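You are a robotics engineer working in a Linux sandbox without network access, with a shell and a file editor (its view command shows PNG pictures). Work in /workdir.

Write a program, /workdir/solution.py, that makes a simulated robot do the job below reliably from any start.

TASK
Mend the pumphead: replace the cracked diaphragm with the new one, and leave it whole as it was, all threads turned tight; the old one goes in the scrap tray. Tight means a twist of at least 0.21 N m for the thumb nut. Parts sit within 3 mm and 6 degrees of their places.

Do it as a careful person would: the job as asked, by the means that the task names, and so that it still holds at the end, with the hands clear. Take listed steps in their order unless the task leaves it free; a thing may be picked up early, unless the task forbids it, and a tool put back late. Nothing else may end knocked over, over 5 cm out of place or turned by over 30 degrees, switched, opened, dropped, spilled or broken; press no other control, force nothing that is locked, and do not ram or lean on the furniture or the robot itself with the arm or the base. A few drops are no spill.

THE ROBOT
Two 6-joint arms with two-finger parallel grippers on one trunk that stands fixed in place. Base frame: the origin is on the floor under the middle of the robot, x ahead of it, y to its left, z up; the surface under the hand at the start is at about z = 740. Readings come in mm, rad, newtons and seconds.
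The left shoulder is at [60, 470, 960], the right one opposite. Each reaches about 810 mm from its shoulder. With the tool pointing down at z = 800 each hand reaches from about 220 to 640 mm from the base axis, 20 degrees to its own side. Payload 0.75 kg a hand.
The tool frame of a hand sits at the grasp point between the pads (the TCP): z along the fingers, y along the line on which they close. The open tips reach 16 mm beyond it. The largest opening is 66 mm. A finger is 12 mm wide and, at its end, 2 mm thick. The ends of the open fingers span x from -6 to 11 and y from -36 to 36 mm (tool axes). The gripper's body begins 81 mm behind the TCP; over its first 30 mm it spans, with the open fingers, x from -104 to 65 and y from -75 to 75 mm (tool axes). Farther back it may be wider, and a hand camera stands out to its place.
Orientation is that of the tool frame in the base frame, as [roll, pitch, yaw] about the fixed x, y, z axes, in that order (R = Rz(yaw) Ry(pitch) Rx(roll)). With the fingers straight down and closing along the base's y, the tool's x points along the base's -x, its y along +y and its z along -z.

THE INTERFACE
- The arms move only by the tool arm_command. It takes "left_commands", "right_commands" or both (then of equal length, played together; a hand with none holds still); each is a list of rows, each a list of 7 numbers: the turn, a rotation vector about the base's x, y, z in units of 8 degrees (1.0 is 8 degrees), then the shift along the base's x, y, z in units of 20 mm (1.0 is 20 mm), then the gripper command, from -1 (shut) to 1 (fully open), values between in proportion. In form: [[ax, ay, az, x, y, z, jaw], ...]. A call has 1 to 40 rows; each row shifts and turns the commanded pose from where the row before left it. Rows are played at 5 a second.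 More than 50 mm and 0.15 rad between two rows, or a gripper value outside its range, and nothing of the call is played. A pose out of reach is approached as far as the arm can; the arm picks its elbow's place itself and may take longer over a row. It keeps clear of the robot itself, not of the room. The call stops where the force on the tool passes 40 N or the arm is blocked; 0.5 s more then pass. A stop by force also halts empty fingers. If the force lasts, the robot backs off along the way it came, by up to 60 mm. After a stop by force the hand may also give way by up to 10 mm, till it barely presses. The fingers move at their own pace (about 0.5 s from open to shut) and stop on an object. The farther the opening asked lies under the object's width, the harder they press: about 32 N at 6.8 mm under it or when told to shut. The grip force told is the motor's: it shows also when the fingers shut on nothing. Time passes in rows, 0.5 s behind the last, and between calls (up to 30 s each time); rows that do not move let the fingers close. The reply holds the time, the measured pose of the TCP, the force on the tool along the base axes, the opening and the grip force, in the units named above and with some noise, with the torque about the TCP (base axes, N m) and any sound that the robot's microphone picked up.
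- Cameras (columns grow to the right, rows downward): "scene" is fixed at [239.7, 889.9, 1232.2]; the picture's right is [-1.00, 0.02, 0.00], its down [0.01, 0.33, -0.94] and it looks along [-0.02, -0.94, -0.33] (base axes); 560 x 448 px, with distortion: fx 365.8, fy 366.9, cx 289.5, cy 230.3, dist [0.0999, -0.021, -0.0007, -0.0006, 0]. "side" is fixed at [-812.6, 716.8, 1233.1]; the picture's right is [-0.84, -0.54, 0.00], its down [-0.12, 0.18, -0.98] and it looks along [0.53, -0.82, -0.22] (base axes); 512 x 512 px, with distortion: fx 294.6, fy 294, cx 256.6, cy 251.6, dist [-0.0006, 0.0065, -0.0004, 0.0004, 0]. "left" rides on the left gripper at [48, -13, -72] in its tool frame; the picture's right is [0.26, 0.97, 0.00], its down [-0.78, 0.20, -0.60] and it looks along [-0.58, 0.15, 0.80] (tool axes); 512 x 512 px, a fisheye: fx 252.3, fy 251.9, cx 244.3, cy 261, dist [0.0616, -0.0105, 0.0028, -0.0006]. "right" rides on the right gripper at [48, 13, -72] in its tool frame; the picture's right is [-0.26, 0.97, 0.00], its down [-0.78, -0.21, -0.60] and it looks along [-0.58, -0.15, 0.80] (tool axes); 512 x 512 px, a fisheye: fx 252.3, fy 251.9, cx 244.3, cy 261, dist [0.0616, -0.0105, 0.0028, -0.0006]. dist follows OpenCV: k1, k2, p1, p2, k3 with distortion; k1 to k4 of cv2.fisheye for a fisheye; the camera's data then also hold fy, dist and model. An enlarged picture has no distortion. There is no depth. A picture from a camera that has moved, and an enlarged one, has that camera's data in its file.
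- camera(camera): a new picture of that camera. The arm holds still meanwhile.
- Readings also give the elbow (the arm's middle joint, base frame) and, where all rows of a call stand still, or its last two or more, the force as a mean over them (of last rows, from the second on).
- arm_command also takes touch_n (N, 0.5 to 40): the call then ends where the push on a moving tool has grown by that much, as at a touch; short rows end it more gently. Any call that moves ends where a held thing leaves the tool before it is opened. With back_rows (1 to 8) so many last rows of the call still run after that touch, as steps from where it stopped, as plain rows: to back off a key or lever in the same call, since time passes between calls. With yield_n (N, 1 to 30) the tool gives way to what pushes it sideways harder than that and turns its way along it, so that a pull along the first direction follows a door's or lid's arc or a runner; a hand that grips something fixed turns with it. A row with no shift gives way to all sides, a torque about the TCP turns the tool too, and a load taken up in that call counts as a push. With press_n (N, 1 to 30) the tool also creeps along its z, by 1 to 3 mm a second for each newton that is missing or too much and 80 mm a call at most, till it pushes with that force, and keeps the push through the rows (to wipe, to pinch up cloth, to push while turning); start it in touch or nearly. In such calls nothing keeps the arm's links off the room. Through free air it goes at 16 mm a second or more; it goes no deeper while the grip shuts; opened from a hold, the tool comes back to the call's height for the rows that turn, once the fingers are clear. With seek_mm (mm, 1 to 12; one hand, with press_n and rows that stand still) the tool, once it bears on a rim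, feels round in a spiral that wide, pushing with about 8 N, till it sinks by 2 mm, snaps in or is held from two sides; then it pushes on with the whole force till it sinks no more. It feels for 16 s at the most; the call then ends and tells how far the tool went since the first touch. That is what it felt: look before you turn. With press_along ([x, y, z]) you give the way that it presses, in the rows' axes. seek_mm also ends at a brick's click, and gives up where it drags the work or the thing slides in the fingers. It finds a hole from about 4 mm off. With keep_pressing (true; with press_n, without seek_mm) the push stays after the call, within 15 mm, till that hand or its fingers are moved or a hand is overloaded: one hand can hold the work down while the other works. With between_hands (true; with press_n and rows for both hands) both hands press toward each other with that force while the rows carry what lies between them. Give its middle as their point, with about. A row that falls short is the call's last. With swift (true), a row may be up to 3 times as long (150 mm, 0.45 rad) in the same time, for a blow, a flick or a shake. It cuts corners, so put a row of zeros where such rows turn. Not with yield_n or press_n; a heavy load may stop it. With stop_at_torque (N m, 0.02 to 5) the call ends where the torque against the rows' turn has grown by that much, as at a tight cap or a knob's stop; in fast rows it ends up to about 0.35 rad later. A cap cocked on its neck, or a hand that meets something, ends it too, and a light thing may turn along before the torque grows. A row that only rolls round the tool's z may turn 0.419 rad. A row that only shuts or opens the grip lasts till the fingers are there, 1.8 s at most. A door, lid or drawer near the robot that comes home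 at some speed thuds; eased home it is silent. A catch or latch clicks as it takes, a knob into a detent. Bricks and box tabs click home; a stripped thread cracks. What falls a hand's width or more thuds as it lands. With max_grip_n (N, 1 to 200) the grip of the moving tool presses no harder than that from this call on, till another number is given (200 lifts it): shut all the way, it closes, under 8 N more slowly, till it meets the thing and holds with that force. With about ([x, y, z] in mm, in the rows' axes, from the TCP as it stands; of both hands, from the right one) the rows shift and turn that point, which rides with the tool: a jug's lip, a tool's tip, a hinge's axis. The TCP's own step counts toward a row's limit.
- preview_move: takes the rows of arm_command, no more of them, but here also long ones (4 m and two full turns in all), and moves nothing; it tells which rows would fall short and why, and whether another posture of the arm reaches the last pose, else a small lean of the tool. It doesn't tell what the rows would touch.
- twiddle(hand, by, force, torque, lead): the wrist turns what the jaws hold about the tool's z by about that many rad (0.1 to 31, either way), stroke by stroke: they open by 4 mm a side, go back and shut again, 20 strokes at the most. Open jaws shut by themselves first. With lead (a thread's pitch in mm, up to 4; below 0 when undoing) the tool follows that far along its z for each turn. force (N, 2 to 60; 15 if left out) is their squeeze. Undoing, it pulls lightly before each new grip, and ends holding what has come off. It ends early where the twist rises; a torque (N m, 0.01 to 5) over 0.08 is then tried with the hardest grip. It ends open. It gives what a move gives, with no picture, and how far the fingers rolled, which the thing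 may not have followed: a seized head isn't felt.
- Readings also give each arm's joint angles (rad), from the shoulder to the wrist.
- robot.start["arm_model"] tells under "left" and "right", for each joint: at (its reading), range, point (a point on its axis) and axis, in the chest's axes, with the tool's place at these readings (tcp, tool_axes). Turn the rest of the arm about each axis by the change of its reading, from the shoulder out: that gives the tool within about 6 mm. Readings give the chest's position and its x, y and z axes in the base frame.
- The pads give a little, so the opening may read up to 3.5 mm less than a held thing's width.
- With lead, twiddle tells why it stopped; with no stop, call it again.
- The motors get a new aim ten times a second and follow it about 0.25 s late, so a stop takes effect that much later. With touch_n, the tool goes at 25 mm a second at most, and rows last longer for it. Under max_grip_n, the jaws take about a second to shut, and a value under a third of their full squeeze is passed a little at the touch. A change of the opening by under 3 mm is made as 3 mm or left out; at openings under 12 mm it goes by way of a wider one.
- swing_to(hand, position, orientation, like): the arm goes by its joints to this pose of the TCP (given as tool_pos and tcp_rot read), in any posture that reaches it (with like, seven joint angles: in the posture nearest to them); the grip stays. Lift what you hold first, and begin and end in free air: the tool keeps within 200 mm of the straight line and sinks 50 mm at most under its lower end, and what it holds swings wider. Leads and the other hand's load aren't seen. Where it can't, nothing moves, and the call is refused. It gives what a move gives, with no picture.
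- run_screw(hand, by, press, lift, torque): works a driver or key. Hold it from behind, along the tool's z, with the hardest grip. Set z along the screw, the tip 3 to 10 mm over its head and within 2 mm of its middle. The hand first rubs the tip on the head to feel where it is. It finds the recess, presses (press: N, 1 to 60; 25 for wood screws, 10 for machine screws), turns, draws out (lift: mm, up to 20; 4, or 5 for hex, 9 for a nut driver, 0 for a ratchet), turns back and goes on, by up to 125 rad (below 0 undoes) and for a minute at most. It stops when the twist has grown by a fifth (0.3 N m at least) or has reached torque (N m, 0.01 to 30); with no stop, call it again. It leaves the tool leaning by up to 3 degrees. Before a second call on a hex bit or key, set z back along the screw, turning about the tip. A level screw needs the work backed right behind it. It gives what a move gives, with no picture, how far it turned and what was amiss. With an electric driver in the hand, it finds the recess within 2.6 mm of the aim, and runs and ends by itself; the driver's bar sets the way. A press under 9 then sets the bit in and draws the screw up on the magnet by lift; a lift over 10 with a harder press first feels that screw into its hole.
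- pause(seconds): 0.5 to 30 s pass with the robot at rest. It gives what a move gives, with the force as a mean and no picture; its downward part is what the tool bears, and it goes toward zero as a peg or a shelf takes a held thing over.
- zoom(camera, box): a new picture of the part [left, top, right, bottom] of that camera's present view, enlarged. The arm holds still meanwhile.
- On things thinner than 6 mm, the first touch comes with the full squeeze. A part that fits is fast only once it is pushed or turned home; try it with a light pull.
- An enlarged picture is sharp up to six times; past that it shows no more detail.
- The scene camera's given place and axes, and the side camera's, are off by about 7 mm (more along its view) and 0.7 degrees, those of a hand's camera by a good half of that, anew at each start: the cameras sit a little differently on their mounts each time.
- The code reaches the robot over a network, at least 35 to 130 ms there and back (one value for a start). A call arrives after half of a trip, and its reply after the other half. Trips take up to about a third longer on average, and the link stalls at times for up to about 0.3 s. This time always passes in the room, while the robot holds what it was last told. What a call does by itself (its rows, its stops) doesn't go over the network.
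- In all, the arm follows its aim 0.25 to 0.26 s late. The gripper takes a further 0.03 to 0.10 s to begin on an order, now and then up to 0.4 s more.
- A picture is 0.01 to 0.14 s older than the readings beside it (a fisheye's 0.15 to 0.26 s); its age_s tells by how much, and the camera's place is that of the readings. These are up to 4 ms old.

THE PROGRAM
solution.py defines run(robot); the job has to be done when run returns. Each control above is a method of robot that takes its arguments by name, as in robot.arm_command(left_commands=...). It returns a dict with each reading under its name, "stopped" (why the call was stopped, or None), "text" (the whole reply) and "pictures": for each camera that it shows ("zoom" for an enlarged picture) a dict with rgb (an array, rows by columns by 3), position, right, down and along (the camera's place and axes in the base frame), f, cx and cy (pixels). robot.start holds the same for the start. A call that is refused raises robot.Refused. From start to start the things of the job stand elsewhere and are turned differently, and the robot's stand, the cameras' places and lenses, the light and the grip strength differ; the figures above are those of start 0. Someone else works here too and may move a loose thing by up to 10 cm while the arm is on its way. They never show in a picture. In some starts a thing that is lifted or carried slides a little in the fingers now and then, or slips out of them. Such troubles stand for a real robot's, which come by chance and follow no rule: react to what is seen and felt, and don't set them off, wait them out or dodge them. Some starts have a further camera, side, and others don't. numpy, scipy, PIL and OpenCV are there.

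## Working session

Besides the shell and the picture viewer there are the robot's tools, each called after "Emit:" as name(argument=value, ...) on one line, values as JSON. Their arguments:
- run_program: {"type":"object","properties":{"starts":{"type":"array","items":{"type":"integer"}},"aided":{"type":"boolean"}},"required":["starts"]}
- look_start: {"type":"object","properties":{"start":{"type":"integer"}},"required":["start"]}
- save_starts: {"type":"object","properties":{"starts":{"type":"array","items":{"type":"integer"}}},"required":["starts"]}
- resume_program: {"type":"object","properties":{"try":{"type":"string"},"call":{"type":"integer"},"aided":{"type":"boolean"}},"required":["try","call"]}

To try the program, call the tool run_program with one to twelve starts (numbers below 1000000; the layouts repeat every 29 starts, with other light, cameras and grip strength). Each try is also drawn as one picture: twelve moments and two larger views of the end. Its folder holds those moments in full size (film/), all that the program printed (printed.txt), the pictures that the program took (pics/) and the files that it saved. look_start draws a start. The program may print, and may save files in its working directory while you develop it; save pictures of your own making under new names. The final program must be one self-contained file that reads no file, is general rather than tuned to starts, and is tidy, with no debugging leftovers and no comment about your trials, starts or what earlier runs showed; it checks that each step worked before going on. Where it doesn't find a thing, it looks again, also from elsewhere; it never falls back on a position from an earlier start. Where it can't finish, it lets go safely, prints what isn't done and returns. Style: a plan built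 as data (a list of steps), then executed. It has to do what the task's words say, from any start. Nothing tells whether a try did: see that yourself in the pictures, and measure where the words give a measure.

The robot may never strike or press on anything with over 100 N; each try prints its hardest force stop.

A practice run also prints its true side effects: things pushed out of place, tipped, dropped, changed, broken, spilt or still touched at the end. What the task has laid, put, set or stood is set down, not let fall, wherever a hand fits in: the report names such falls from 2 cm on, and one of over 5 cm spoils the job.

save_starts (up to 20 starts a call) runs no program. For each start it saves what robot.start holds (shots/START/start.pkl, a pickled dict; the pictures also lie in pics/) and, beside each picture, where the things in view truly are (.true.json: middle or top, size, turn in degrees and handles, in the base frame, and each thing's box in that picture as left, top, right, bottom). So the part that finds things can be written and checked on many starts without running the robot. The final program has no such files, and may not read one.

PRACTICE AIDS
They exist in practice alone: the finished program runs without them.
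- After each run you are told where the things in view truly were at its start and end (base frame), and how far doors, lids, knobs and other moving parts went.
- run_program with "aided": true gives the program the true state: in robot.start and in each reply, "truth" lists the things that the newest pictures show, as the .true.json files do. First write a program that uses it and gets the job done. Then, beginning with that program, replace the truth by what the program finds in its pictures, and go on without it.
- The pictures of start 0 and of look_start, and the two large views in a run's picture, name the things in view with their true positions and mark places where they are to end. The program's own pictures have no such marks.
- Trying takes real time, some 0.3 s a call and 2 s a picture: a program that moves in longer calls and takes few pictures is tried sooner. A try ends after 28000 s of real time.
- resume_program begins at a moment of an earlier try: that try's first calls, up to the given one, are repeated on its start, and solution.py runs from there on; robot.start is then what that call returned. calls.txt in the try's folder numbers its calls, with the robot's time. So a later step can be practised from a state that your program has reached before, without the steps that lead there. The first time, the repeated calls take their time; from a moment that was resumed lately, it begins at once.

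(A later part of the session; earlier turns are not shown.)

```bash
cd /workdir/dev; ls; wc -l head.py vis.py things.py arm.py job.py devrun.py; cat final.sh mk.sh
```

```text
arm.py
arm_p8.py
devrun.py
dims.py
e1.py
e10.py
e11.py
e12.py
e13.py
e2.py
e3.py
e4.py
e5.py
e6.py
e7.py
e8.py
e9.py
ed.py
final.py
final.sh
finalrun.py
head.py
job.py
job_p8.py
kin.py
lib.py
lib0.py
log.py
mk.sh
mke.sh
model.py
model2.py
mp.py
nt.sh
ov.py
p10.py
p11.py
p9.py
rd.py
rj.py
rk.py
rl.py
rm.py
sh.py
sl.py
t1.py
t10.py
t11.py
t12.py
t13.py
t2.py
t20.py
t21.py
t3.py
t30.py
t31.py
t32.py
t33.py
t34.py
t4.py
t40.py
t41.py
t42.py
t43.py
t44.py
t45.py
t46.py
t47.py
t48.py
t49.py
t5.py
t50.py
t51.py
t52.py
t6.py
t60.py
t61.py
t62.py
t63.py
t64.py
t65.py
t7.py
t70.py
t71.py
t72.py
t73.py
t74.py
t75.py
t76.py
t77.py
t78.py
t79.py
t8.py
t9.py
tb.sh
things.py
things_p8.py
tr.py
util.py
vis.py
vis_p8.py
    12 head.py
   318 vis.py
   222 things.py
   318 arm.py
  1066 job.py
    54 devrun.py
  1990 total
#!/bin/bash
cd /workdir/dev
{ cat head.py; tail -n +5 vis.py; cat things.py arm.py job.py finalrun.py; } | grep -v '# dev$' > final.py
python3 -c "import final" && cp final.py ../solution.py && wc ../solution.py
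awk 'length>130{print FILENAME": "FNR": "length}' final.py
#!/bin/bash
# mk.sh [run step [last]]
cd /workdir/dev
cat log.py head.py vis.py things.py arm.py job.py > lib.py
cp lib.py ../solution.py
if [ -n "$2" ]; then echo "RESUME=('$1',$2)"; grep "=== STEP $2 " ../runs/$1/notes.txt >&2; else echo "RESUME=None"; fi >> ../solution.py
echo "LAST=${3:-99}" >> ../solution.py
sed "s/\${DROPS}/${DROPS:-[[]]}/; s/\${TRIES}/${TRIES:-2}/" devrun.py | tee -a ../solution.py >> lib.py
python3 -c "import lib"
```

```bash
cd /workdir/dev; cat head.py job.py
```

```text
"""Mends the pump head: takes it apart, swaps the cracked diaphragm for the new one and builds it up again."""

import functools
import itertools
from dataclasses import dataclass

import cv2
import numpy as np
from scipy import ndimage
from scipy.optimize import least_squares
from scipy.spatial import ConvexHull
from scipy.spatial.transform import Rotation


# ---------------------------------------------------------------- the workplace

STROKE = 2.8  # rad of wrist roll to either side
THREAD_RUN = 7.5  # mm that a nut rises before it is free
TIGHT = 0.33  # N m as read: the 0.21 asked for, the wrist's own friction and a margin
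CARRY_HEIGHT = 32.0  # mm under a part that is carried over bare bench
FINGERTIPS = np.array([3.9, 0, 16])  # in the tool's frame
MEETING = (340, 0, 1090)  # where the hands meet, in the base frame
SEARCH = [0.4 * np.sqrt(max(k - 2, 0)) * np.array([np.cos(2.4 * k), np.sin(2.4 * k), 0]) for k in range(28)]

# A part's height, and what it is like when it lies upside down: its shape, and how wide and how high it is gripped.
UPTURNED = {NUT: (17, UPTURNED_NUT, 29, 8), COVER: (16, UPTURNED_COVER, 56, 7.2), PLATE: (20, UPTURNED_PLATE, 56, 7.5),
            OLD_DIAPHRAGM: (25, UPTURNED_OLD, 48, 12), NEW_DIAPHRAGM: (25, UPTURNED_NEW, 48, 12)}


@dataclass(eq=False)
class Part:
    """A loose part: its seat on the pump, the height at which it enters that, and how it is gripped."""
    name: str
    shape: Shape
    seat: np.ndarray
    entry: float
    width: float
    grip_height: float
    pads: tuple
    roll: float = 0.0
    seated: bool = True
    astray: bool = False
    tumbled: bool = False
    upturned: bool = False
    place: np.ndarray = None
    berth: np.ndarray = None
    arm: Arm = None

    def __post_init__(self):
        self.nominal = self.seat[2, 3]
        self.way_out = self.entry - self.nominal + 11
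        self.height, *self.other_side = UPTURNED[self.shape]

    def turn_over(self):
        """Describe the part from its other side; gives the new frame's pose in the old one."""
        this_side = self.shape, self.width, self.grip_height
        (self.shape, self.width, self.grip_height), self.other_side = self.other_side, this_side
        self.upturned = not self.upturned
        return frame(UP * self.height, rot([np.pi, 0, 0]))

    @property
    def shapes(self):
        return self.shape, self.other_side[0]

    @property
    def round(self):
        return self.shape.turns == 1

    @property
    def opening(self):
        return min(round(self.width) + 14, 66)

    def grasp(self, pitch=0.0, turn=0.0, shift=0.0):
        """The tool's pose in the part's frame; the fingers close along the part's x, unless turned."""
        R = rot(UP * turn) @ np.array([[0, 1, 0], [1, 0, 0], [0, 0, -1]]) @ rot([0, pitch, 0])
        return frame([0, shift, self.grip_height + 4 * abs(pitch)], R) @ frame(-np.array(self.pads))

    def squared(self, held):
        """Its pose in the tool's frame, once the pads have centred it and turned it square to them."""
        x, z = np.array([0, 1 if self.round else np.sign(held[1, 0]), 0]), unit(held[:3, 2] * [1, 0, 1])
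        middle = apply(held, UP * self.grip_height) * [1, 0, 1]
        return frame(middle, np.array([x, np.cross(z, x), z]).T) @ frame(-UP * self.grip_height)

    def shadow(self, step=4, margin=1.5, radius=0):
        """Points on the floor under the part, and within a radius of its middle."""
        points = np.mgrid[-80:81:step, -80:81:step, 11:12].reshape(3, -1).T
        under = np.min([solid.distance(points) for solid in self.shape.solids], axis=0) < margin
        return points[under | (np.hypot(*points.T[:2]) < radius)] * [1, 1, 0]

    def footprint(self):
        """Points on the floor under the part and the open fingers."""
        return self.shadow(5, 3, self.opening / 2 + 6)


def joined(cells, known):
    """Those of the cells that hang together with the known ones."""
    patches = ndimage.label(cells)[0]
    return cells & (np.bincount(patches[known], minlength=patches.max() + 1) > 30)[patches]


def distance_to(cells):
    return CELL * ndimage.distance_transform_edt(~cells)


def easels(unknown, ahead):
    """Heights on the grid, with every broad unknown patch taken for a chart that leans back from its near edge."""
    broad = unknown & (distance_to(distance_to(~unknown) > 55) < 85)
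    depths = []
    for angle in (-0.3, -0.15, 0, 0.15, 0.3):
        behind = [broad[cell(GRID - k * CELL * (rot(UP * angle) @ ahead)[:2])] for k in range(55)]
        depths.append(CELL * np.logical_and.accumulate(behind).sum(0))
    return ndimage.maximum_filter(2 * np.max(depths, 0), 9)


def heading(T):
    return np.arctan2(T[1, 0] - T[0, 1], T[0, 0] + T[1, 1])


def level(T):
    return frame(T[:3, 3], rot(UP * heading(T)))


def overhang(grasp):
    """How high over the floor the fingertips keep a part that has slid up between them."""
    return max(1.5 - apply(grasp, hand_points(66))[:, 2].min(), 0)


def standing(pump):
    """The pump's pose, set level on the bench with its head where it was seen."""
    return frame(apply(pump, UP * 100) * [1, 1, 0], level(pump)[:3, :3])


class Workplace:
    """What is known of the bench and of the things on it, and the looking that keeps it up to date."""

    def __init__(self, robot):
        self.troubles = (Trouble, robot.Refused)
        self.arms = [Arm(robot, "left"), Arm(robot, "right")]
        self.pump, self.tray = np.eye(4), None
        self.views, self.blocked = [], []
        self.bare = self.heights = None
        self.parts = {part.name: part for part in [
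            Part("motor-side nut", NUT, frame([0, STUDS[1], 130]), STUD_TOP, 29, 11.5, (0.3, 0, 10.5)),
            Part("outer nut", NUT, frame([0, STUDS[0], 130]), STUD_TOP, 29, 11.5, (0.3, 0, 10.5)),
            Part("head cover", COVER, frame(UP * 114), STUD_TOP, 56, 7.2, (3.5, 0, 12)),
            Part("valve plate", PLATE, frame(UP * BODY_TOP), STUD_TOP, 56, 7.5, (3.5, 0, 12)),
            Part("cracked diaphragm", OLD_DIAPHRAGM, frame(UP * 81), 91, 20, 19.5, (3.5, 0, 12), np.pi / 2),
            Part("new diaphragm", NEW_DIAPHRAGM, frame(UP * 81), 91, 20, 19.5, (3.5, 0, 12), np.pi / 2, seated=False)]}

    def things(self, but=None):
        """The solids and poses of all that stands on the bench, but for a part and those that sit above it."""
        parts = [(p.shape.solids, p.place) for p in self.parts.values()
                 if p is not but and p.place is not None and not (but and p.seated and p.nominal > but.nominal)]
        return [(PUMP, self.pump)] + parts + ([] if self.tray is None else [(TRAY_WALLS, self.tray)])

    def other(self, arm):
        return self.arms[arm is self.arms[0]]

    def use(self, arm):
        self.other(arm).go_home()
        return arm

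    def nearest(self, T):
        return min(self.arms, key=lambda arm: arm.distance(T))

    def find_pump(self):
        for roll, y, arm in itertools.product((0, 1.3, -1.3, 2.6), (60, 220), self.arms):
            T = self.use(arm).upright([400, y * arm.outward, 300], roll)
            arm.move(frame(T[:3, 3], rot(0.45 * unit(np.cross(UP, arm.shoulder - T[:3, 3]))) @ T[:3, :3]))
            for fit in arm.look(check_mount=True).search([WHOLE_PUMP], spread=(20, 20, 20, 4, 4, 8)):
                note("pump", fit.share, fit.count, twist(fit.place) * D)  # dev
                if fit.share > 0.72 and fit.count > 150:
                    return standing(fit.place)
        raise Trouble("the pump is not in sight")

    def get_bearings(self, arm):
        """Look at the pump from several sides, to learn where this hand truly is."""
        toward = unit(self.use(arm).shoulder * [1, 1, 0])
        for back, aside, height, roll in ((150, 0, 250, 0), (40, 0, 215, 1), (130, 90, 205, 0.5), (130, -90, 205, -0.5),
                                          (40, 0, 215, -1), (20, 0, 230, -2.6), (20, 0, 230, 2.6)):
            arm.move(arm.lookout(toward * back + np.cross(UP, toward) * aside + UP * height, roll))
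            view = arm.look(check_mount=True)
            rough = len(arm.pump_views) < 2
            fit = view.fit(WHOLE_PUMP.solids, view.roughly(WHOLE_PUMP.solids, self.pump),
                           (20, 20, 20, 4, 4, 5) if rough else (6, 6, 6, 1, 1, 1), reaches=(14, 10, 8, 6, 4, 2.5, 2))
            note("bearings", arm.side, fit.share, fit.count, twist(fit.place) * D)  # dev
            if fit.share > 0.62 and fit.count > 100:
                arm.pump_views.append((arm.q, fit.pose, fit.trust(0.5, 0.002)))
                arm.calibrate()
                self.views.append(View(view.pic, arm.pose @ arm.mount, view.hand))
        note(arm.errors[18:] * D, np.degrees(arm.errors[6:12]))  # dev
        require(len(arm.pump_views) >= 4 and arm.finger_views, f"the {arm.side} hand could not get its bearings")

    def map_bench(self):
        """Where the bench is bare, and how tall the things behind the pump may be that hide it."""
        gap = PUMP[0].distance(np.insert(GRID, 2, 8, axis=-1))
        beside = (gap > 15) & (gap < 50)
        bare = joined(sum(joined(view.plain_cells(), beside) for view in self.views) >= 2, beside)
        columns = beside.any(0) & bare.any(0)
        require(columns.any(), "no free bench is in sight")
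        bare[:int(np.median(bare[:, columns].argmax(0)))] = False
        self.bare = bare
        unknown = ~bare & (GRID @ self.arms[0].base[:2, 0] > 0) & (gap > 30)
        if self.tray is not None:
            unknown &= TRAY.solids[0].distance(apply(inv(self.tray), np.insert(GRID, 2, 8, axis=-1))) > 20
        self.heights = easels(unknown, self.arms[0].base[:3, 0])
        for arm in self.arms:
            arm.headroom = np.maximum(ndimage.maximum_filter(self.heights, 53) + 35, TRAVEL_HEIGHT)

    def survey(self):
        """Find the pump, the scrap tray, the new diaphragm and the free bench."""
        self.views = []
        for arm in self.arms:
            arm.stand, arm.pump_views = frame(-UP * BENCH_HEIGHT), []
            arm.errors[:18] = 0
            arm.go_home()
        pump = self.find_pump()
        for arm in self.arms:
            arm.stand = inv(pump) @ arm.stand
        for arm in sorted(self.arms, key=lambda arm: -arm.distance(self.pump)):
            self.get_bearings(arm)
        for part in self.parts.values():
            part.place = part.seat if part.seated else None
        self.map_bench()
        self.tray = self.seek([TRAY], "scrap tray", self.pump, self.views)
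        new = self.parts["new diaphragm"]
        self.examine(new, self.seek([new.shape], new.name, self.pump, self.views))
        self.map_bench()
        beneath = np.linalg.norm(GRID - new.place[:2, 3], axis=2) < 44
        self.bare |= beneath & (distance_to(~self.bare & ~beneath) > 18)

    def look_over(self, T, roll=0.0, height=TRAVEL_HEIGHT):
        arm = self.use(self.nearest(T))
        arm.travel(arm.lookout(np.r_[T[:2, 3], height], roll))
        if arm.jaw < 1 and not arm.part:
            arm.grip(66)
        return arm.look()

    def check_pump(self):
        """Look whether the pump has been shifted, and follow it if so; tells whether it looks as it should."""
        seated = [part for part in self.parts.values() if part.seated]
        solids = PUMP + [solid.moved(part.seat[:3, 3]) for part in seated for solid in part.shape.solids]
        for roll in (0, 1.3, -1.3, 2.6):
            view = self.look_over(self.pump, roll, 260)
            guesses = [self.pump] + [view.roughly(solids, spun(self.pump, a)) for a in np.linspace(-0.5, 0.5, 7)]
            fit = best_fit(view.fit(solids, T, (20, 20, 10, 3, 3, 6), reaches=(14, 10, 8, 6, 4, 2.5, 2)) for T in guesses)
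            note("check pump", fit.share, fit.count, twist(fit.place) * D)  # dev
            if fit.share > 0.62 and fit.count > 100:
                shift = standing(fit.place) @ inv(self.pump)
                if np.abs(twist(shift) * [1, 1, 1, 60, 60, 60]).max() > 2:
                    self.pump = shift @ self.pump
                    for part in seated:
                        part.place = shift @ part.place
                return True
        return False

    def seek(self, shapes, name, near, views=(), floors=(0,), but=None):
        """Find a thing in these views, else from more and more places; a second look must confirm it."""
        def lookouts():
            yield from views
            for radius, count in ((0, 2), (130, 4), (270, 6)):
                for k in range(count):
                    angle = 2 * np.pi * k / count
                    yield self.look_over(frame(near[:3, 3] + rot(UP * angle) @ [0, radius, 0]), 2.2 * (k % 2))

        def second_looks(T):
            yield self.look_over(T)
            yield self.look_at(T, rot(UP * 0.7) @ unit((T - self.pump)[:3, 3] * [1, 1, 0]) * 90)

        others = self.things(but)
        ruled_out = [T[:3, 3] for solids, T in others if any(solids is shape.solids for shape in shapes)]
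        allowed = {floor: np.linalg.norm(GRID - self.pump[:2, 3], axis=2) < 65 if floor else self.heights < 170 for floor in floors}
        for view in lookouts():
            for floor, fit in [(floor, fit) for floor in floors for fit in view.search(shapes, floor, others, allowed[floor])]:
                middle = apply(fit.place, UP * 10)
                note("seen", name, fit.share, fit.count, middle, tilt(fit.place), self.heights[cell(middle)])  # dev
                if fit.share > 0.68 and all(np.linalg.norm(middle - p) > 20 for p in ruled_out):
                    guess = frame([*middle[:2], floor], level(fit.place)[:3, :3])
                    for second in second_looks(guess):
                        again = best_fit(second.resting(shape, guess, others) for shape in shapes)
                        note("again", name, again.share, again.count, apply(again.place, UP * 10), tilt(again.place))  # dev
                        if again.share > 0.65 and again.count > 40 and np.linalg.norm(apply(again.place, UP * 10) - middle) < 15:
                            return again.place
                    ruled_out.append(middle)
        raise Trouble(f"the {name} is not in sight")

    def locate(self, part):
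        """Find a part that has gone astray: at its seat, if it was last near that, else anywhere."""
        seat = self.pump @ part.seat
        if np.linalg.norm((part.place - seat)[:2, 3]) < 60 and not part.upturned:
            view = self.look_over(seat)
            fit = best_fit(view.fit(solids, raised(seat, height), (6, 6, 6, 6, 6, 6), self.things(part))
                           for height in np.linspace(0, part.entry - part.nominal, 5)
                           for solids in (part.shape.solids, part.shape.afar or part.shape.sunk))
            note("at seat?", part.name, fit.share, fit.count, fit.place[:3, 3], tilt(fit.place), TRUE(part))  # dev
            if fit.share > 0.62 and fit.count > 20:
                part.place, part.astray = fit.place, False
                part.seated = np.linalg.norm((fit.place - seat)[:2, 3]) < 3.5 and tilt(fit.place) < 8
< truncated lines 299-774 >
...3] * [1, 1, 0]), TRAY_FLOOR)
            arm = self.fetch(part, self.arms, place, 30, either_way_up=True)
            self.parts["new diaphragm"].seat = part.seat
            self.carry(arm, raised(self.easiest(arm, part, place, inv(arm.held))[1], 45) @ inv(arm.held))
            fits = arm.look().search([TRAY], others=[(part.shape.solids, arm.pose @ arm.held)])
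            note("tray", [(fit.share, fit.count, fit.place[:3, 3]) for fit in fits])  # dev
            require(fits, "the scrap tray is not where it was")
            self.tray, place = fits[0].place, frame([*fits[0].place[:2, 3], TRAY_FLOOR])
            cost, place = self.easiest(arm, part, raised(place, overhang(inv(arm.held))), inv(arm.held))
            require(cost < np.inf and self.set_down(arm, place), "the scrap tray is out of reach")
            require(self.in_tray(part.place), f"the {part.name} is not in the tray")

    def in_tray(self, place):
        return (np.abs(apply(inv(self.tray) @ place, UP * 12) - UP * 15) < (35, 27, 12)).all()

    def feel_in(self, arm, seat):
        """Lower the part to its seat in short steps and let go; wherever it catches, lift it and try beside that."""
        def holding_at(height):
            return frame(centre + SEARCH[misses] + UP * height) @ seat @ inv(arm.held)

        part, misses, entered = arm.part, 0, None
        doubt = 1.1 if part.round else 2  # grows each time the part ends nearly home
        centre = 0.4 * unit((arm.shoulder - seat[:3, 3]) * [1, 1, 0])
        mouth = caught = deepest = part.entry - part.nominal
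        while misses < len(SEARCH):
            if caught > max(mouth - 9, 4):
                caught = mouth
                arm.move(arm.leaned(holding_at(mouth + 11), STRETCH), step=3, free=not misses)
                self.sight_held(arm)
                require(self.cost(arm, holding_at(0), part, mouth + 4) < np.inf, f"the {part.name} sits badly in the fingers")
                arm.move(holding_at(mouth + 5.5), step=SLOW, relax=False)
            else:
                arm.press(holding_at(caught + 4))
            note("peck", part.name, misses, "before", (arm.pose @ arm.held - seat)[:3, 3], np.degrees(rotvec(arm.pose @ inv(holding_at(0)))))  # dev
            for depth in (3.5, *range(6, 60, 5)):
                if arm.press(holding_at(max(caught - depth, -4.5))) > min(0.63 * depth, 3.3) or depth > caught + 4.5:
                    break
            seen = inv(seat) @ self.sight_held(arm)
            note("  after", depth, (arm.pose @ arm.held - seat)[:3, 3], arm.force)  # dev
            caught = seen[2, 3]
            if caught < doubt and tilt(seen) < 2 * doubt + 2:
                self.let_go(arm)
                part.seated = True
                arm.press(raised(arm.pose, 25), step=4)
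                return
            doubt += 0.6 * (caught < 3.6)
            if caught < deepest - 5:
                entered = SEARCH[misses] if entered is None else entered
                deepest, misses = caught, 0
            if entered is not None:
                centre = entered - 0.7 * (seat[:3, :3] @ seen[:3, 3] * [1, 1, 0] - entered)
            misses += 1
        raise Trouble(f"the {part.name} does not go in")

    def put_in(self, part):
        """Bring a part to its seat on the pump and press it home."""
        def right_way():
            return part.round or ((inv(self.pump) @ part.place)[0, 0] > 0 and not part.upturned)

        if part.seated and not (right_way() and self.at_seat(part)):
            self.take_off(part)
        if not part.seated:
            rise = part.way_out
            arm = self.fetch(part, [part.arm], self.pump @ part.seat, rise)
            cost, seat = self.easiest(arm, part, self.pump @ part.seat, inv(arm.held), rise)
            require(cost < np.inf, f"the {part.name} sits badly in the fingers")
            self.carry(arm, raised(seat, rise + 7) @ inv(arm.held))
            self.feel_in(arm, seat)
            self.check_seated(arm, part)
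        if part.tumbled and not part.round:
            self.examine(part, part.place)
            require(right_way(), f"the {part.name} is the wrong way round")

    def at_seat(self, part):
        off = inv(self.pump @ part.seat) @ part.place
        return np.linalg.norm(off[:3, 3]) < 3 and tilt(off) < 4

    def check_seated(self, arm, part):
        self.sight(arm, part)
        require(self.at_seat(part), f"the {part.name} is not in its place")

    def over_nut(self, arm, nut, position, roll):
        """The pose at which the wrist rolls a nut that stands here; some lean spares the arm a shaky full stretch."""
        T = arm.upright(position + UP * nut.grip_height, roll) @ frame(-np.array(nut.pads))
        T = arm.leaned(T, np.interp(arm.stretch(T), (577, 622), (577, STRETCH - 3)))
        return spun(T, arm.joints_for(T)[5] - roll)

    def reach_nut(self, arm, nut, roll):
        """Bring the open fingers down round a nut on its stud."""
        self.use(arm).travel(self.over_nut(arm, nut, nut.place[:3, 3] + UP * 40, roll))
        arm.grip(nut.opening)
        for height in (20, 14):
            self.sight(arm, nut)
            arm.move(self.over_nut(arm, nut, nut.place[:3, 3] + UP * height, roll), step=5)
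        arm.settle(self.over_nut(arm, nut, nut.place[:3, 3] + UP * 14, roll), across=1.2, height=2, angle=1.5)
        arm.move(self.over_nut(arm, nut, nut.place[:3, 3] + UP, roll), step=SLOW)

    def grip_nut(self, arm, nut, roll, force):
        """Open, roll back and take a new hold of a nut on its stud; gives how high it stands over its seat."""
        arm.grip(nut.opening)
        if np.linalg.norm((arm.pose - self.over_nut(arm, nut, nut.place[:3, 3], roll))[:3, 3] * [2, 2, 1]) > 16:
            self.reach_nut(arm, nut, roll)
        else:
            arm.roll_to(roll)
        self.sight(arm, nut)
        arm.settle(self.over_nut(arm, nut, nut.place[:3, 3], roll), across=0.9, height=1.2, angle=1.2, tries=8)
        self.close_on(arm, nut, force)
        return nut.place[2, 3] - nut.nominal

    def comes_up(self, arm, nut):
        """Pull lightly at the gripped nut; if it is off the thread, lift it away."""
        start = arm.pose
        arm.grip(0, 14)
        self.take(arm, nut)
        for height in (4, 6, 8):
            if arm.press(raised(start, height)) + height > 3.8:
                break
        seen = self.sight_held(arm, -1)
        off = (seen - self.pump @ nut.seat)[:3, 3]
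        note("pull", arm.pose[2, 3] - start[2, 3], off, arm.force)  # dev
        if off[2] < THREAD_RUN + 2 and np.hypot(*off[:2]) < 2.5:
            arm.part, nut.place, nut.seated = None, seen, True
            return False
        self.draw_up(arm, 10)
        arm.grip(0)
        return True

    def unscrew(self, nut):
        """Turn a nut off its stud and lay it on the bench."""
        if nut.seated:
            arm = nut.arm
            for _ in range(14):
                height = self.grip_nut(arm, nut, -STROKE, 200 if nut.place[2, 3] < nut.nominal + 1 else 14)
                arm.roll_to(STROKE)
                if height < THREAD_RUN - 2.5:
                    self.note_seat(arm, nut)
                elif self.comes_up(arm, nut):
                    break
            require(arm.part, f"the {nut.name} does not come off")
            self.put_aside(arm, [arm])
        self.take_off(nut)

    def stand_on_stud(self, arm, nut, offset):
        """Stand the nut on the tip of its stud, and keep pressing it lightly."""
        def holding_at(height):
            T = self.over_nut(arm, nut, tip + UP * height, STROKE)
            return frame(tip + UP * height - (T @ arm.held)[:3, 3]) @ T

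        tip = (self.pump @ nut.seat)[:3, 3] + offset + UP * THREAD_RUN
        if not arm.part:
            self.fetch(nut, [arm], frame(tip))
        self.carry(arm, holding_at(17))
        for _ in range(10):
            arm.move(holding_at(12), step=3)
            require(tilt(self.sight_held(arm)) < 12 and abs(apply(arm.held, UP * nut.grip_height)[0]) < 3,
                    f"the {nut.name} sits badly in the fingers")
            arm.move(holding_at(6.5), step=SLOW, relax=False)
            note("over tip", (arm.pose @ arm.held)[:3, 3] - tip)  # dev
            if np.linalg.norm((arm.pose @ arm.held)[:2, 3] - tip[:2]) < 2:
                arm.press(holding_at(-3))
                seen = self.sight_held(arm)
                note("stand", offset, seen[:3, 3] - tip, arm.force)  # dev
                if np.linalg.norm(seen[:2, 3] - tip[:2]) < 1.5 and seen[2, 3] < tip[2] + 2.5 and tilt(seen) < 8:
                    arm.part, nut.place, nut.seated = None, seen, True
                    arm.grip(0, 14)
                    return
                arm.press(holding_at(10))
        raise Trouble(f"the {nut.name} does not get onto its stud")

    def tighten(self, arm, nut):
        """Turn the nut by small steps with the hardest grip; tells whether it got tight."""
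        self.grip_nut(arm, nut, 0.5, 200)
        torques = []
        for step in range(30):
            arm.roll(-0.028)
            torques.append(arm.torque)
            twist_held = sum(torques[-3:]) / 3
            if twist_held > TIGHT or (step > 7 and twist_held < 0.1):
                break
        note("tight", np.array(torques), (arm.q - arm.unchain(arm.aim))[5] * 1e3)  # dev
        return twist_held > TIGHT or np.median(torques[-15:]) > TIGHT - 0.06

    def leave_nut(self, arm, nut):
        arm.grip(nut.opening)
        arm.press(raised(arm.pose, 22), step=4)

    def screw_on(self, nut):
        """Put a nut on its stud, run it down with a light grip and turn it tight."""
        arm, strokes = nut.arm, 0
        for offset in SEARCH[2:]:
            strokes = strokes + 1 if nut.seated else 0
            if nut.seated:
                self.grip_nut(arm, nut, STROKE, 8)
            else:
                self.stand_on_stud(arm, nut, offset)
            height = nut.place[2, 3] - nut.nominal
            loose = arm.roll_to(-STROKE, 0.36 if 3 < height < THREAD_RUN - 1 else 0.16, stop_at_torque=0.09)
            note("ran", height, loose, arm.torque)  # dev
            if not loose or height < 0.5:
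                self.leave_nut(arm, nut)
                arm.go_home()
                if height < 3 and self.tighten(arm, nut):
                    self.leave_nut(arm, nut)
                    return self.check_seated(arm, nut)
            elif height > THREAD_RUN - 1.5 and strokes % 4 == 0:
                self.comes_up(arm, nut)
        raise Trouble(f"the {nut.name} does not get tight")

    def inspect(self):
        """Look whether the head is whole with its red marks in line, and the old diaphragm in the tray."""
        *_, cover, plate, old, _ = self.parts.values()
        require(self.check_pump(), "the pump does not look whole")
        views = [self.look_at(self.pump, rot(UP * turn) @ self.pump[:3, 0] * -100, 230) for turn in (0.4, -0.4)]
        for part in (plate, cover):
            require(max(view.redness(part.place) for view in views) > 0.15, f"the red mark of the {part.name} is not in line")
        fits = self.look_over(self.tray).search(old.shapes, TRAY_FLOOR, self.things(old))
        note("in tray", [(fit.share, fit.count, self.in_tray(fit.place)) for fit in fits])  # dev
        require(any(self.in_tray(fit.place) for fit in fits), f"the {old.name} does not show in the tray")

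    def stand_clear(self):
        for arm in self.arms:
            arm.go_home()

    def free_hands(self):
        """Lift the hands out of the work, lay down what they still hold and take them away."""
        for arm in sorted(self.arms, key=lambda arm: arm.at_home):
            for part in self.parts.values():
                if part.shape is NUT and part.seated and arm.jaw == -1 and abs(arm.opening - part.width) < 4:
                    if np.linalg.norm((arm.pose - part.place)[:2, 3]) < 20:
                        self.comes_up(arm, part)
            if arm.part and arm.opening < arm.part.width - 6:
                arm.part.astray = arm.part.tumbled = True
                self.let_go(arm)
            elif not arm.part and arm.jaw < -0.9:
                arm.grip(min(arm.opening + 12, 66))
            arm.press(raised(arm.pose, np.clip(TRAVEL_HEIGHT - arm.pose[2, 3], 0, 60)), step=2.5)
            if arm.stopped:
                arm.go_home()
            if arm.part:
                self.put_aside(self.use(arm), [arm])
            arm.go_home()

    def recover(self):
        """After a failed attempt: free the hands, and find what has been shifted or has gone astray."""
        self.free_hands()
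        if self.bare is not None:
            self.check_pump()
            for part in self.parts.values():
                if part.astray:
                    self.locate(part)

    def unload(self, arm):
        """Lower the held part over the widest bare patch in reach till it bears on something, and let go."""
        in_reach = np.abs(np.linalg.norm(GRID - arm.shoulder[:2], axis=2) - 430) < 130
        spot = GRID.reshape(-1, 2)[distance_to(~(self.bare & in_reach)).argmax()]
        self.use(arm).travel(arm.lookout(np.r_[spot, TRAVEL_HEIGHT]))
        for _ in range(30):
            if arm.press(raised(arm.pose, -14)) > 8:
                break
        self.let_go(arm)

    def give_up(self):
        """Let go safely and take the hands away."""
        for attempt in range(4):
            try:
                for arm in self.arms:
                    if arm.part and attempt > 1:
                        self.unload(arm)
                return self.free_hands()
            except self.troubles as trouble:
                print(f"Trouble while letting go: {trouble}.")


PLAN = [
    ("look over", Job.survey, "bench"),
    ("share out", Job.share_out, "free room"),
    ("unscrew", Job.unscrew, "motor-side nut"),
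    ("unscrew", Job.unscrew, "outer nut"),
    ("lift off", Job.take_off, "head cover"),
    ("lift off", Job.take_off, "valve plate"),
    ("scrap", Job.scrap, "cracked diaphragm"),
    ("put in", Job.put_in, "new diaphragm"),
    ("put back", Job.put_in, "valve plate"),
    ("put back", Job.put_in, "head cover"),
    ("screw on", Job.screw_on, "outer nut"),
    ("screw on", Job.screw_on, "motor-side nut"),
    ("inspect", Job.inspect, "finished work"),
    ("take away", Job.stand_clear, "hands"),
]
ATTEMPTS = 8


def carry_out(job, step):
    """Do one step of the plan, setting things straight and trying again after any trouble; tells whether it is done."""
    verb, action, name = step
    for attempt in range(ATTEMPTS):
        try:
            if attempt:
                job.recover()
            action(job, *([job.parts[name]] if name in job.parts else []))
            return True
        except job.troubles as trouble:
            note(traceback.format_exc(-4))  # dev
            print(f"Trouble while trying to {verb} the {name}: {trouble}.")
    return False
```

```bash
cd /workdir/dev; sed -n 268,520p job.py
```

```text
                        again = best_fit(second.resting(shape, guess, others) for shape in shapes)
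                        note("again", name, again.share, again.count, apply(again.place, UP * 10), tilt(again.place))  # dev
                        if again.share > 0.65 and again.count > 40 and np.linalg.norm(apply(again.place, UP * 10) - middle) < 15:
                            return again.place
                    ruled_out.append(middle)
        raise Trouble(f"the {name} is not in sight")

    def locate(self, part):
        """Find a part that has gone astray: at its seat, if it was last near that, else anywhere."""
        seat = self.pump @ part.seat
        if np.linalg.norm((part.place - seat)[:2, 3]) < 60 and not part.upturned:
            view = self.look_over(seat)
            fit = best_fit(view.fit(solids, raised(seat, height), (6, 6, 6, 6, 6, 6), self.things(part))
                           for height in np.linspace(0, part.entry - part.nominal, 5)
                           for solids in (part.shape.solids, part.shape.afar or part.shape.sunk))
            note("at seat?", part.name, fit.share, fit.count, fit.place[:3, 3], tilt(fit.place), TRUE(part))  # dev
            if fit.share > 0.62 and fit.count > 20:
                part.place, part.astray = fit.place, False
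                part.seated = np.linalg.norm((fit.place - seat)[:2, 3]) < 3.5 and tilt(fit.place) < 8
                return
        part.seated = False
        self.examine(part, self.seek(part.shapes, part.name, part.place, floors=(0, max(part.nominal, BODY_TOP)), but=part))
        part.tumbled = True

    def look_at(self, T, side, height=TRAVEL_HEIGHT):
        """A slanted look at a place, from the side that this vector points to."""
        T = frame(side) @ T
        return self.look_over(T, np.clip(turn_between(self.nearest(T).shoulder - T[:3, 3], side, UP), -2.6, 2.6), height)

    def examine(self, part, place):
        """Tell from four sides which way up and which way round the part lies."""
        middle = apply(place, UP * part.height / 2)
        floor = frame([*middle[:2], max(middle[2] - part.height, 0) if tilt(place) > 12 else place[2, 3]], level(place)[:3, :3])
        views = [self.look_at(floor, 75 * spun(floor, k * np.pi / 2)[:3, 0]) for k in range(4)]
        options, others = [], self.things(part)
        for shape, turn, first in itertools.product(part.shapes, [0] if part.round else [0, np.pi], views):
            guess = first.resting(shape, spun(floor, turn), others).place
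            fits = [view.fit(shape.afar or shape.solids, guess, (3, 3, 3, 0.5, 0.5, 0.5), others) for view in views]
            score = shape.credit * sum(fit.count * (1 - 0.35 / fit.share) for fit in fits if fit.count)
            if not part.round:
                score += 300 * max(view.redness(fit.place) for view, fit in zip(views, fits))
            options.append((score * (1 if part.tumbled or shape is part.shape else 0.7), shape, best_fit(fits).place))
        note("examine", part.name, part.upturned, [(round(o[0]), round(tilt(o[2]))) for o in [max(options[k:k + 4], key=lambda o: o[0]) for k in range(0, len(options), 4)]], TRUE(part))  # dev
        _, shape, part.place = max(options, key=lambda option: option[0])
        part.astray = False
        if shape is not part.shape:
            part.turn_over()

    def sight(self, arm, part, holder=None):
        """Take a close look at a part where it is thought to be."""
        view = arm.look()
        lean = 0.7 if part.seated else 6 if tilt(part.place) > 8 else 2
        guess = level(part.place) if part.seated else part.place
        solids, others = part.shape.solids, self.things(part)
        if part.seated and part.shape.sunk:
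            solids, others = part.shape.sunk, [(STUD_SOLIDS, self.pump)]
        if holder:
            others = [(fingers(holder.opening)[1:], guess @ inv(holder.held))]
        lenient = bool(holder) or (part.shape.solids[0].paint == GOLD and not part.seated)
        shifts = np.vstack([np.zeros(3), 6 * np.eye(3), -6 * np.eye(3)])[:7 if holder else 1]
        fit = best_fit(view.fit(solids, frame(shift) @ guess, (5, 5, 4, lean, lean, 3), others,
                                reaches=(14, 10, 6, 4, 2.5, 2), lenient=lenient) for shift in shifts)
        note("sight", part.name, fit.share, fit.count, fit.place[:3, 3], tilt(fit.place), TRUE(part))  # dev
        part.astray = fit.share < (0.33 if part.seated else 0.5) or fit.count < 20
        require(not part.astray, f"the {part.name} is not where it was")
        part.place = fit.place

    def sight_held(self, arm, margin=0.08):
        """See whether the part has slid in the fingers: a new pose must fit better by the margin. Gives its pose."""
        part, view = arm.part, arm.look()
        require(arm.opening > part.width - 6, f"the {part.name} slipped out of the fingers")
        middle = frame(UP * part.grip_height)
        fit_from = functools.partial(view.fit, [solid.moved(-middle[:3, 3]) for solid in part.shape.solids],
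                                     spread=(0.3, 2, 2, 4, 0.5, 0.3), others=self.things(), lenient=True)
        kept = fit_from(arm.pose @ arm.held @ middle, spread=[0.1] * 6, reaches=(2.5, 2))
        guess = arm.pose @ part.squared(arm.held) @ middle
        fit = fit_from(guess)
        if fit.share < 0.7:
            fit = best_fit(fit_from(guess @ motion(np.array([0, y, z, pitch, 0, 0])))
                           for y, z, pitch in itertools.product((0, -5, 5), (0, -4, -8, 4), (0, -0.2, 0.2)))
        before = arm.held  # dev
        if fit.share > max(0.5, kept.share + margin):
            arm.held = inv(arm.pose) @ fit.place @ inv(middle)
        note("held", part.name, kept.share, fit.share, fit.count, "" if before is arm.held else twist(inv(before @ middle) @ arm.held @ middle) * D, "at", (arm.pose @ arm.held)[:3, 3], tilt(arm.pose @ arm.held), TRUE(part))  # dev
        return arm.pose @ arm.held

    def cost(self, arm, T, part, rise=20, spare=0, opening=None):
        """How awkward it is for the hand to be at this pose, with so many mm to spare, and to rise from it."""
        opening = part.opening if opening is None else opening
        if not (arm.reaches(T, opening, spare) and arm.stretch(raised(T, rise)) < STRETCH - 2 - spare):
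            return np.inf
        local = hand_points(opening)
        points, margin = apply(T, local), np.minimum(0.5 + 0.12 * (16 - local[:, 2]), 10)
        room = points[:, 2]
        for solids, place in self.things(part):
            if np.linalg.norm((place - T)[:2, 3]) < (320 if solids is PUMP else 215):
                inside = apply(inv(place), points)
                room = np.min([room] + [solid.distance(inside) - spare for solid in solids], axis=0)
        if (room < margin).any():
            return np.inf
        *_, forearm, _, wrist = np.abs(arm.joints_for(T))
        setbacks = sum(np.abs((T - other)[:3] * [35, 35, 35, 1]).max() < 15 for other in self.blocked)
        return (3 * max((self.heights[cell(points)] - points[:, 2]).max(), 0) + 8 * max(2 - (room / margin).min(), 0)
                + 0.3 * max(arm.stretch(raised(T, rise)) - 570, 0) + 2 * abs(wrist - part.roll) + 8 * max(forearm - 1, 0)
                + 20 * setbacks)

    def easiest(self, arm, part, place, grasp, rise=20, spare=0):
        """The least cost of holding the part at a place, and its pose then: a round part may be spun."""
        options = [spun(place, a) for a in np.arange(24) * np.pi / 12] if part.round else [place]
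        lean = arm.pose[:2, 2] * (arm.part is part)
        return min(((self.cost(arm, T @ grasp, part, rise, spare), T) for T in options),
                   key=lambda option: option[0] - 25 * lean @ (option[1] @ grasp)[:2, 2])

    def choose(self, part, arms, place=None, rise=20, origin=None, spare=0):
        """The best arm and pose to grip the part with, such that it can be laid at the place; None if there's none."""
        origin = part.place if origin is None else origin
        pitches = [0, 9, 18, 28, 38, 48] if part.round else [0, 7, 14, 24]
        turns = [0] if part.round else [0, np.pi]
        shifts = [0] if part.round or place is not None else [0, 20, -20, 38, -38]
        if tilt(origin) > 60:
            pitches = [40, 48, 56]
        if part.shape is NUT and place is not None:
            pitches, place = [0], None
        pitches = np.radians(sorted({sign * pitch for pitch in pitches for sign in (1, -1)}, key=abs))
        best, least = None, np.inf
        for shift, arm, pitch, turn in itertools.product(shifts, arms, pitches, turns):
            grasp, cost = part.grasp(pitch, turn, shift), 30 * abs(pitch) + 2 * abs(shift)
            if cost < least:
                taking, T = self.easiest(arm, part, origin, grasp, part.way_out if part.seated else 20, spare)
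                cost += taking
            if cost < least and place is not None:
                cost += self.easiest(arm, part, place, grasp, rise)[0]
            if cost < least:
                best, least = (arm, inv(origin) @ T @ grasp), cost
        note("choose", part.name, least, best and (best[0].side, round(tilt(-best[1])), round(best[0].joints_for(origin @ best[1])[5], 2)), origin[:3, 3]) if best or not spare else 0  # dev
        return best

    def free_cells(self, part):
        """The bare bench, less what the other parts take or will take."""
        bare = self.bare.copy()
        for other in self.parts.values():
            place = other.berth if other.seated else other.place
            if other is not part and place is not None and place[2, 3] < 8:
                taken = np.zeros_like(bare)
                taken[cell(apply(place, other.footprint() + UP * 11))] = True
                bare &= distance_to(taken) > (22 if other.shape is NEW_DIAPHRAGM else 8)
        return bare

    def spots(self, part, arms, cramped):
        """Free places on the bench for the part within reach of these arms, the best first."""
        free = np.pad(self.free_cells(part), 1)
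        room = (distance_to(~free) - distance_to(free))[1:-1, 1:-1]
        places = GRID[::4, ::4][room[::4, ::4] > 20]
        reach = np.array([np.linalg.norm(places - arm.shoulder[:2], axis=1) for arm in arms])
        effort = 0.1 * np.linalg.norm(places, axis=1) + 0.4 * np.abs(reach - np.clip(reach, 300, 550)).sum(0)
        least_room, most_reach = (-7, 660) if cramped else (5, 592)
        options = []
        for angle in [0] if part.round else np.arange(-5, 7) * np.pi / 6:
            R = rot(UP * angle)
            clear = room[cell(places[:, None] + part.footprint() @ R[:2].T)].min(1)
            options += [(e - 1.5 * min(c, 22) + 3 * abs(angle), frame([*p, 0], R))
                        for p, e, c, r in zip(places, effort, clear, reach.max(0)) if c > least_room and r < most_reach]
        spots = []
        for _, T in sorted(options, key=lambda option: option[0]):
            if all(np.abs((T - other)[:3] * [150, 150, 150, 1]).max() > 15 for other in spots):
                spots.append(T)
                yield T
        cover = self.parts["head cover"]
        under = cover.berth if cover.seated else cover.place
        if part.shape is PLATE and under is not None and not cover.tumbled:
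            yield raised(level(under), 16)

    def find_berth(self, part, arm, grasp, takers=()):
        """Where the arm can lay the part down with this grasp and the takers can get at it; None if nowhere."""
        def gets_at_it(taker):
            if cramped:
                return self.choose(part, [taker], origin=spot, spare=3)
            return any(self.easiest(taker, part, spot, part.grasp(turn=turn), spare=spare)[0] < limit for turn in (0, np.pi))

        for limit, spare, cramped in ((30, 4, False), (150, 4, False), (150, 0, False), (150, 0, not part.seated)):
            for spot in self.spots(part, [arm, *takers], cramped):
                cost, place = self.easiest(arm, part, raised(spot, overhang(grasp)), grasp, spare=spare)
                if cost < limit and all(map(gets_at_it, takers)):
                    note("spot", part.name, arm.side, cost, cramped, twist(place) * D)  # dev
                    return place
        return None

    def relief(self, spread):
        """How high to keep over each cell of the grid, with everything widened by so many cells."""
        eye, floor = UP * 1e5, np.insert(GRID, 2, 0, axis=-1)
        depth = cast([(solids, frame(-eye) @ T) for solids, T in self.things()], unit(floor - eye).reshape(-1, 3))[0]
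        tops = np.maximum(eye[2] - depth.reshape(self.bare.shape), 0)
        clutter = ~self.bare & (distance_to(tops > 0) > 25)
        deck = apply(inv(self.arms[0].base), floor)[..., 0] < DECK_FRONT
        layers = [tops + 12, self.heights + 12, CARRY_HEIGHT + 20 * clutter, deck * (DECK_TOP - BENCH_HEIGHT + 3)]
        return ndimage.maximum_filter(np.max(layers, 0), 2 * spread + 1)

    def routes(self, start, end):
        """Points along ways over the bench: the straight one, and some that keep beside the pump."""
        a, b = apply(inv(self.pump), [start, end]) * [1, 1, 0]
        detours = [[[x, a[1] + t * (b[1] - a[1]), 0] for t in span] for x in (-105, -88, -75, 75, 88, 105)
                   for span in ((0, 0.01), (0, 0.6), (0.4, 1), (0.99, 1))]
        for corners in [[]] + detours:
            corners = apply(self.pump, [a, *corners, b])
            lengths = np.r_[0, np.linalg.norm(np.diff(corners, axis=0), axis=1).cumsum()]
            along = np.linspace(0, lengths[-1], int(lengths[-1] / 9) + 2)
            yield np.array([np.interp(along, lengths, axis) for axis in corners.T]).T

    def low_ways(self, arm, goal):
        """Paths that take the held part to the goal just over all things, each with how long it is how high up."""
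        here, hand = arm.pose, hand_points(arm.part.width)
        stretch = max(STRETCH - 12, arm.stretch(here), arm.stretch(goal))
        lower = np.vstack([apply(arm.held, arm.part.shadow()), hand[hand[:, 2] > -20]])
        layers = [(lower, self.relief(3)), (hand[hand[:, 2] <= -20], self.relief(6))]
        turn = np.unwrap([heading(arm.place(q) @ inv(here)) for q in arm.line(here, arm.q, goal, 20)])[-1]
        lean = rotvec(frame(R=rot(UP * -turn)) @ goal @ inv(here))
        for route in self.routes(here[:3, 3], goal[:3, 3]):
            poses = [frame(point, rot(UP * turn * t) @ rot(lean * t) @ here[:3, :3])
                     for point, t in zip(route, np.linspace(0, 1, len(route)))]
            needs = [max((tops[cell(apply(T, points))] - points @ T[2, :3]).max() for points, tops in layers) for T in poses]
            needs = np.r_[here[2, 3], np.minimum(ndimage.maximum_filter1d(needs, 3), arm.headroom[cell(route)]), goal[2, 3]]
            heights = np.minimum(np.maximum.accumulate(needs), np.maximum.accumulate(needs[::-1])[::-1])[1:-1]
            path = [here] + [arm.leaned(raised(T, height), stretch) for T, height in zip(poses, heights)] + [goal]
            if all(arm.reaches(T, arm.part.width) for T in path[1:-1]):
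                steps = np.diff([T[:3, 3] for T in path], axis=0)
                falls = [max((T + U)[2, 3] / 2 - 55, 5) + 2 * tilt(U @ arm.held) for T, U in zip(path, path[1:])]
                kept = (np.linalg.norm(np.diff(unit(steps), axis=0), axis=1) > 0.05) | (np.arange(len(route)) % 3 == 0)
                yield np.linalg.norm(steps, axis=1) @ falls, [*itertools.compress(path[1:-1], kept), goal]


# ---------------------------------------------------------------- the work

class Job(Workplace):
    def reserve(self, part):
        """Give the part an arm and a berth on the bench; a diaphragm may have to change hands there."""
        arms = sorted(self.arms, key=lambda arm: arm.distance(part.seat))
        for arm in arms[:1] if part.round else arms:
            choice = self.choose(part, [arm])
            if choice:
                part.berth = self.find_berth(part, *choice, arms[1:] if part.shape is OLD_DIAPHRAGM else ())
                if part.berth is not None:
                    part.arm = arm
                    return True
        return False

    def share_out(self):
        """Before anything comes off, make sure that there is room for all of it."""
        *nuts, cover, plate, old, _ = self.parts.values()
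        for order in ([old, cover, *nuts, plate], [cover, old, *nuts, plate], [cover, *nuts, plate]):
            for part in self.parts.values():
                part.arm, part.berth = self.nearest(part.seat), None
            if all(self.reserve(part) for part in order):
                return
```

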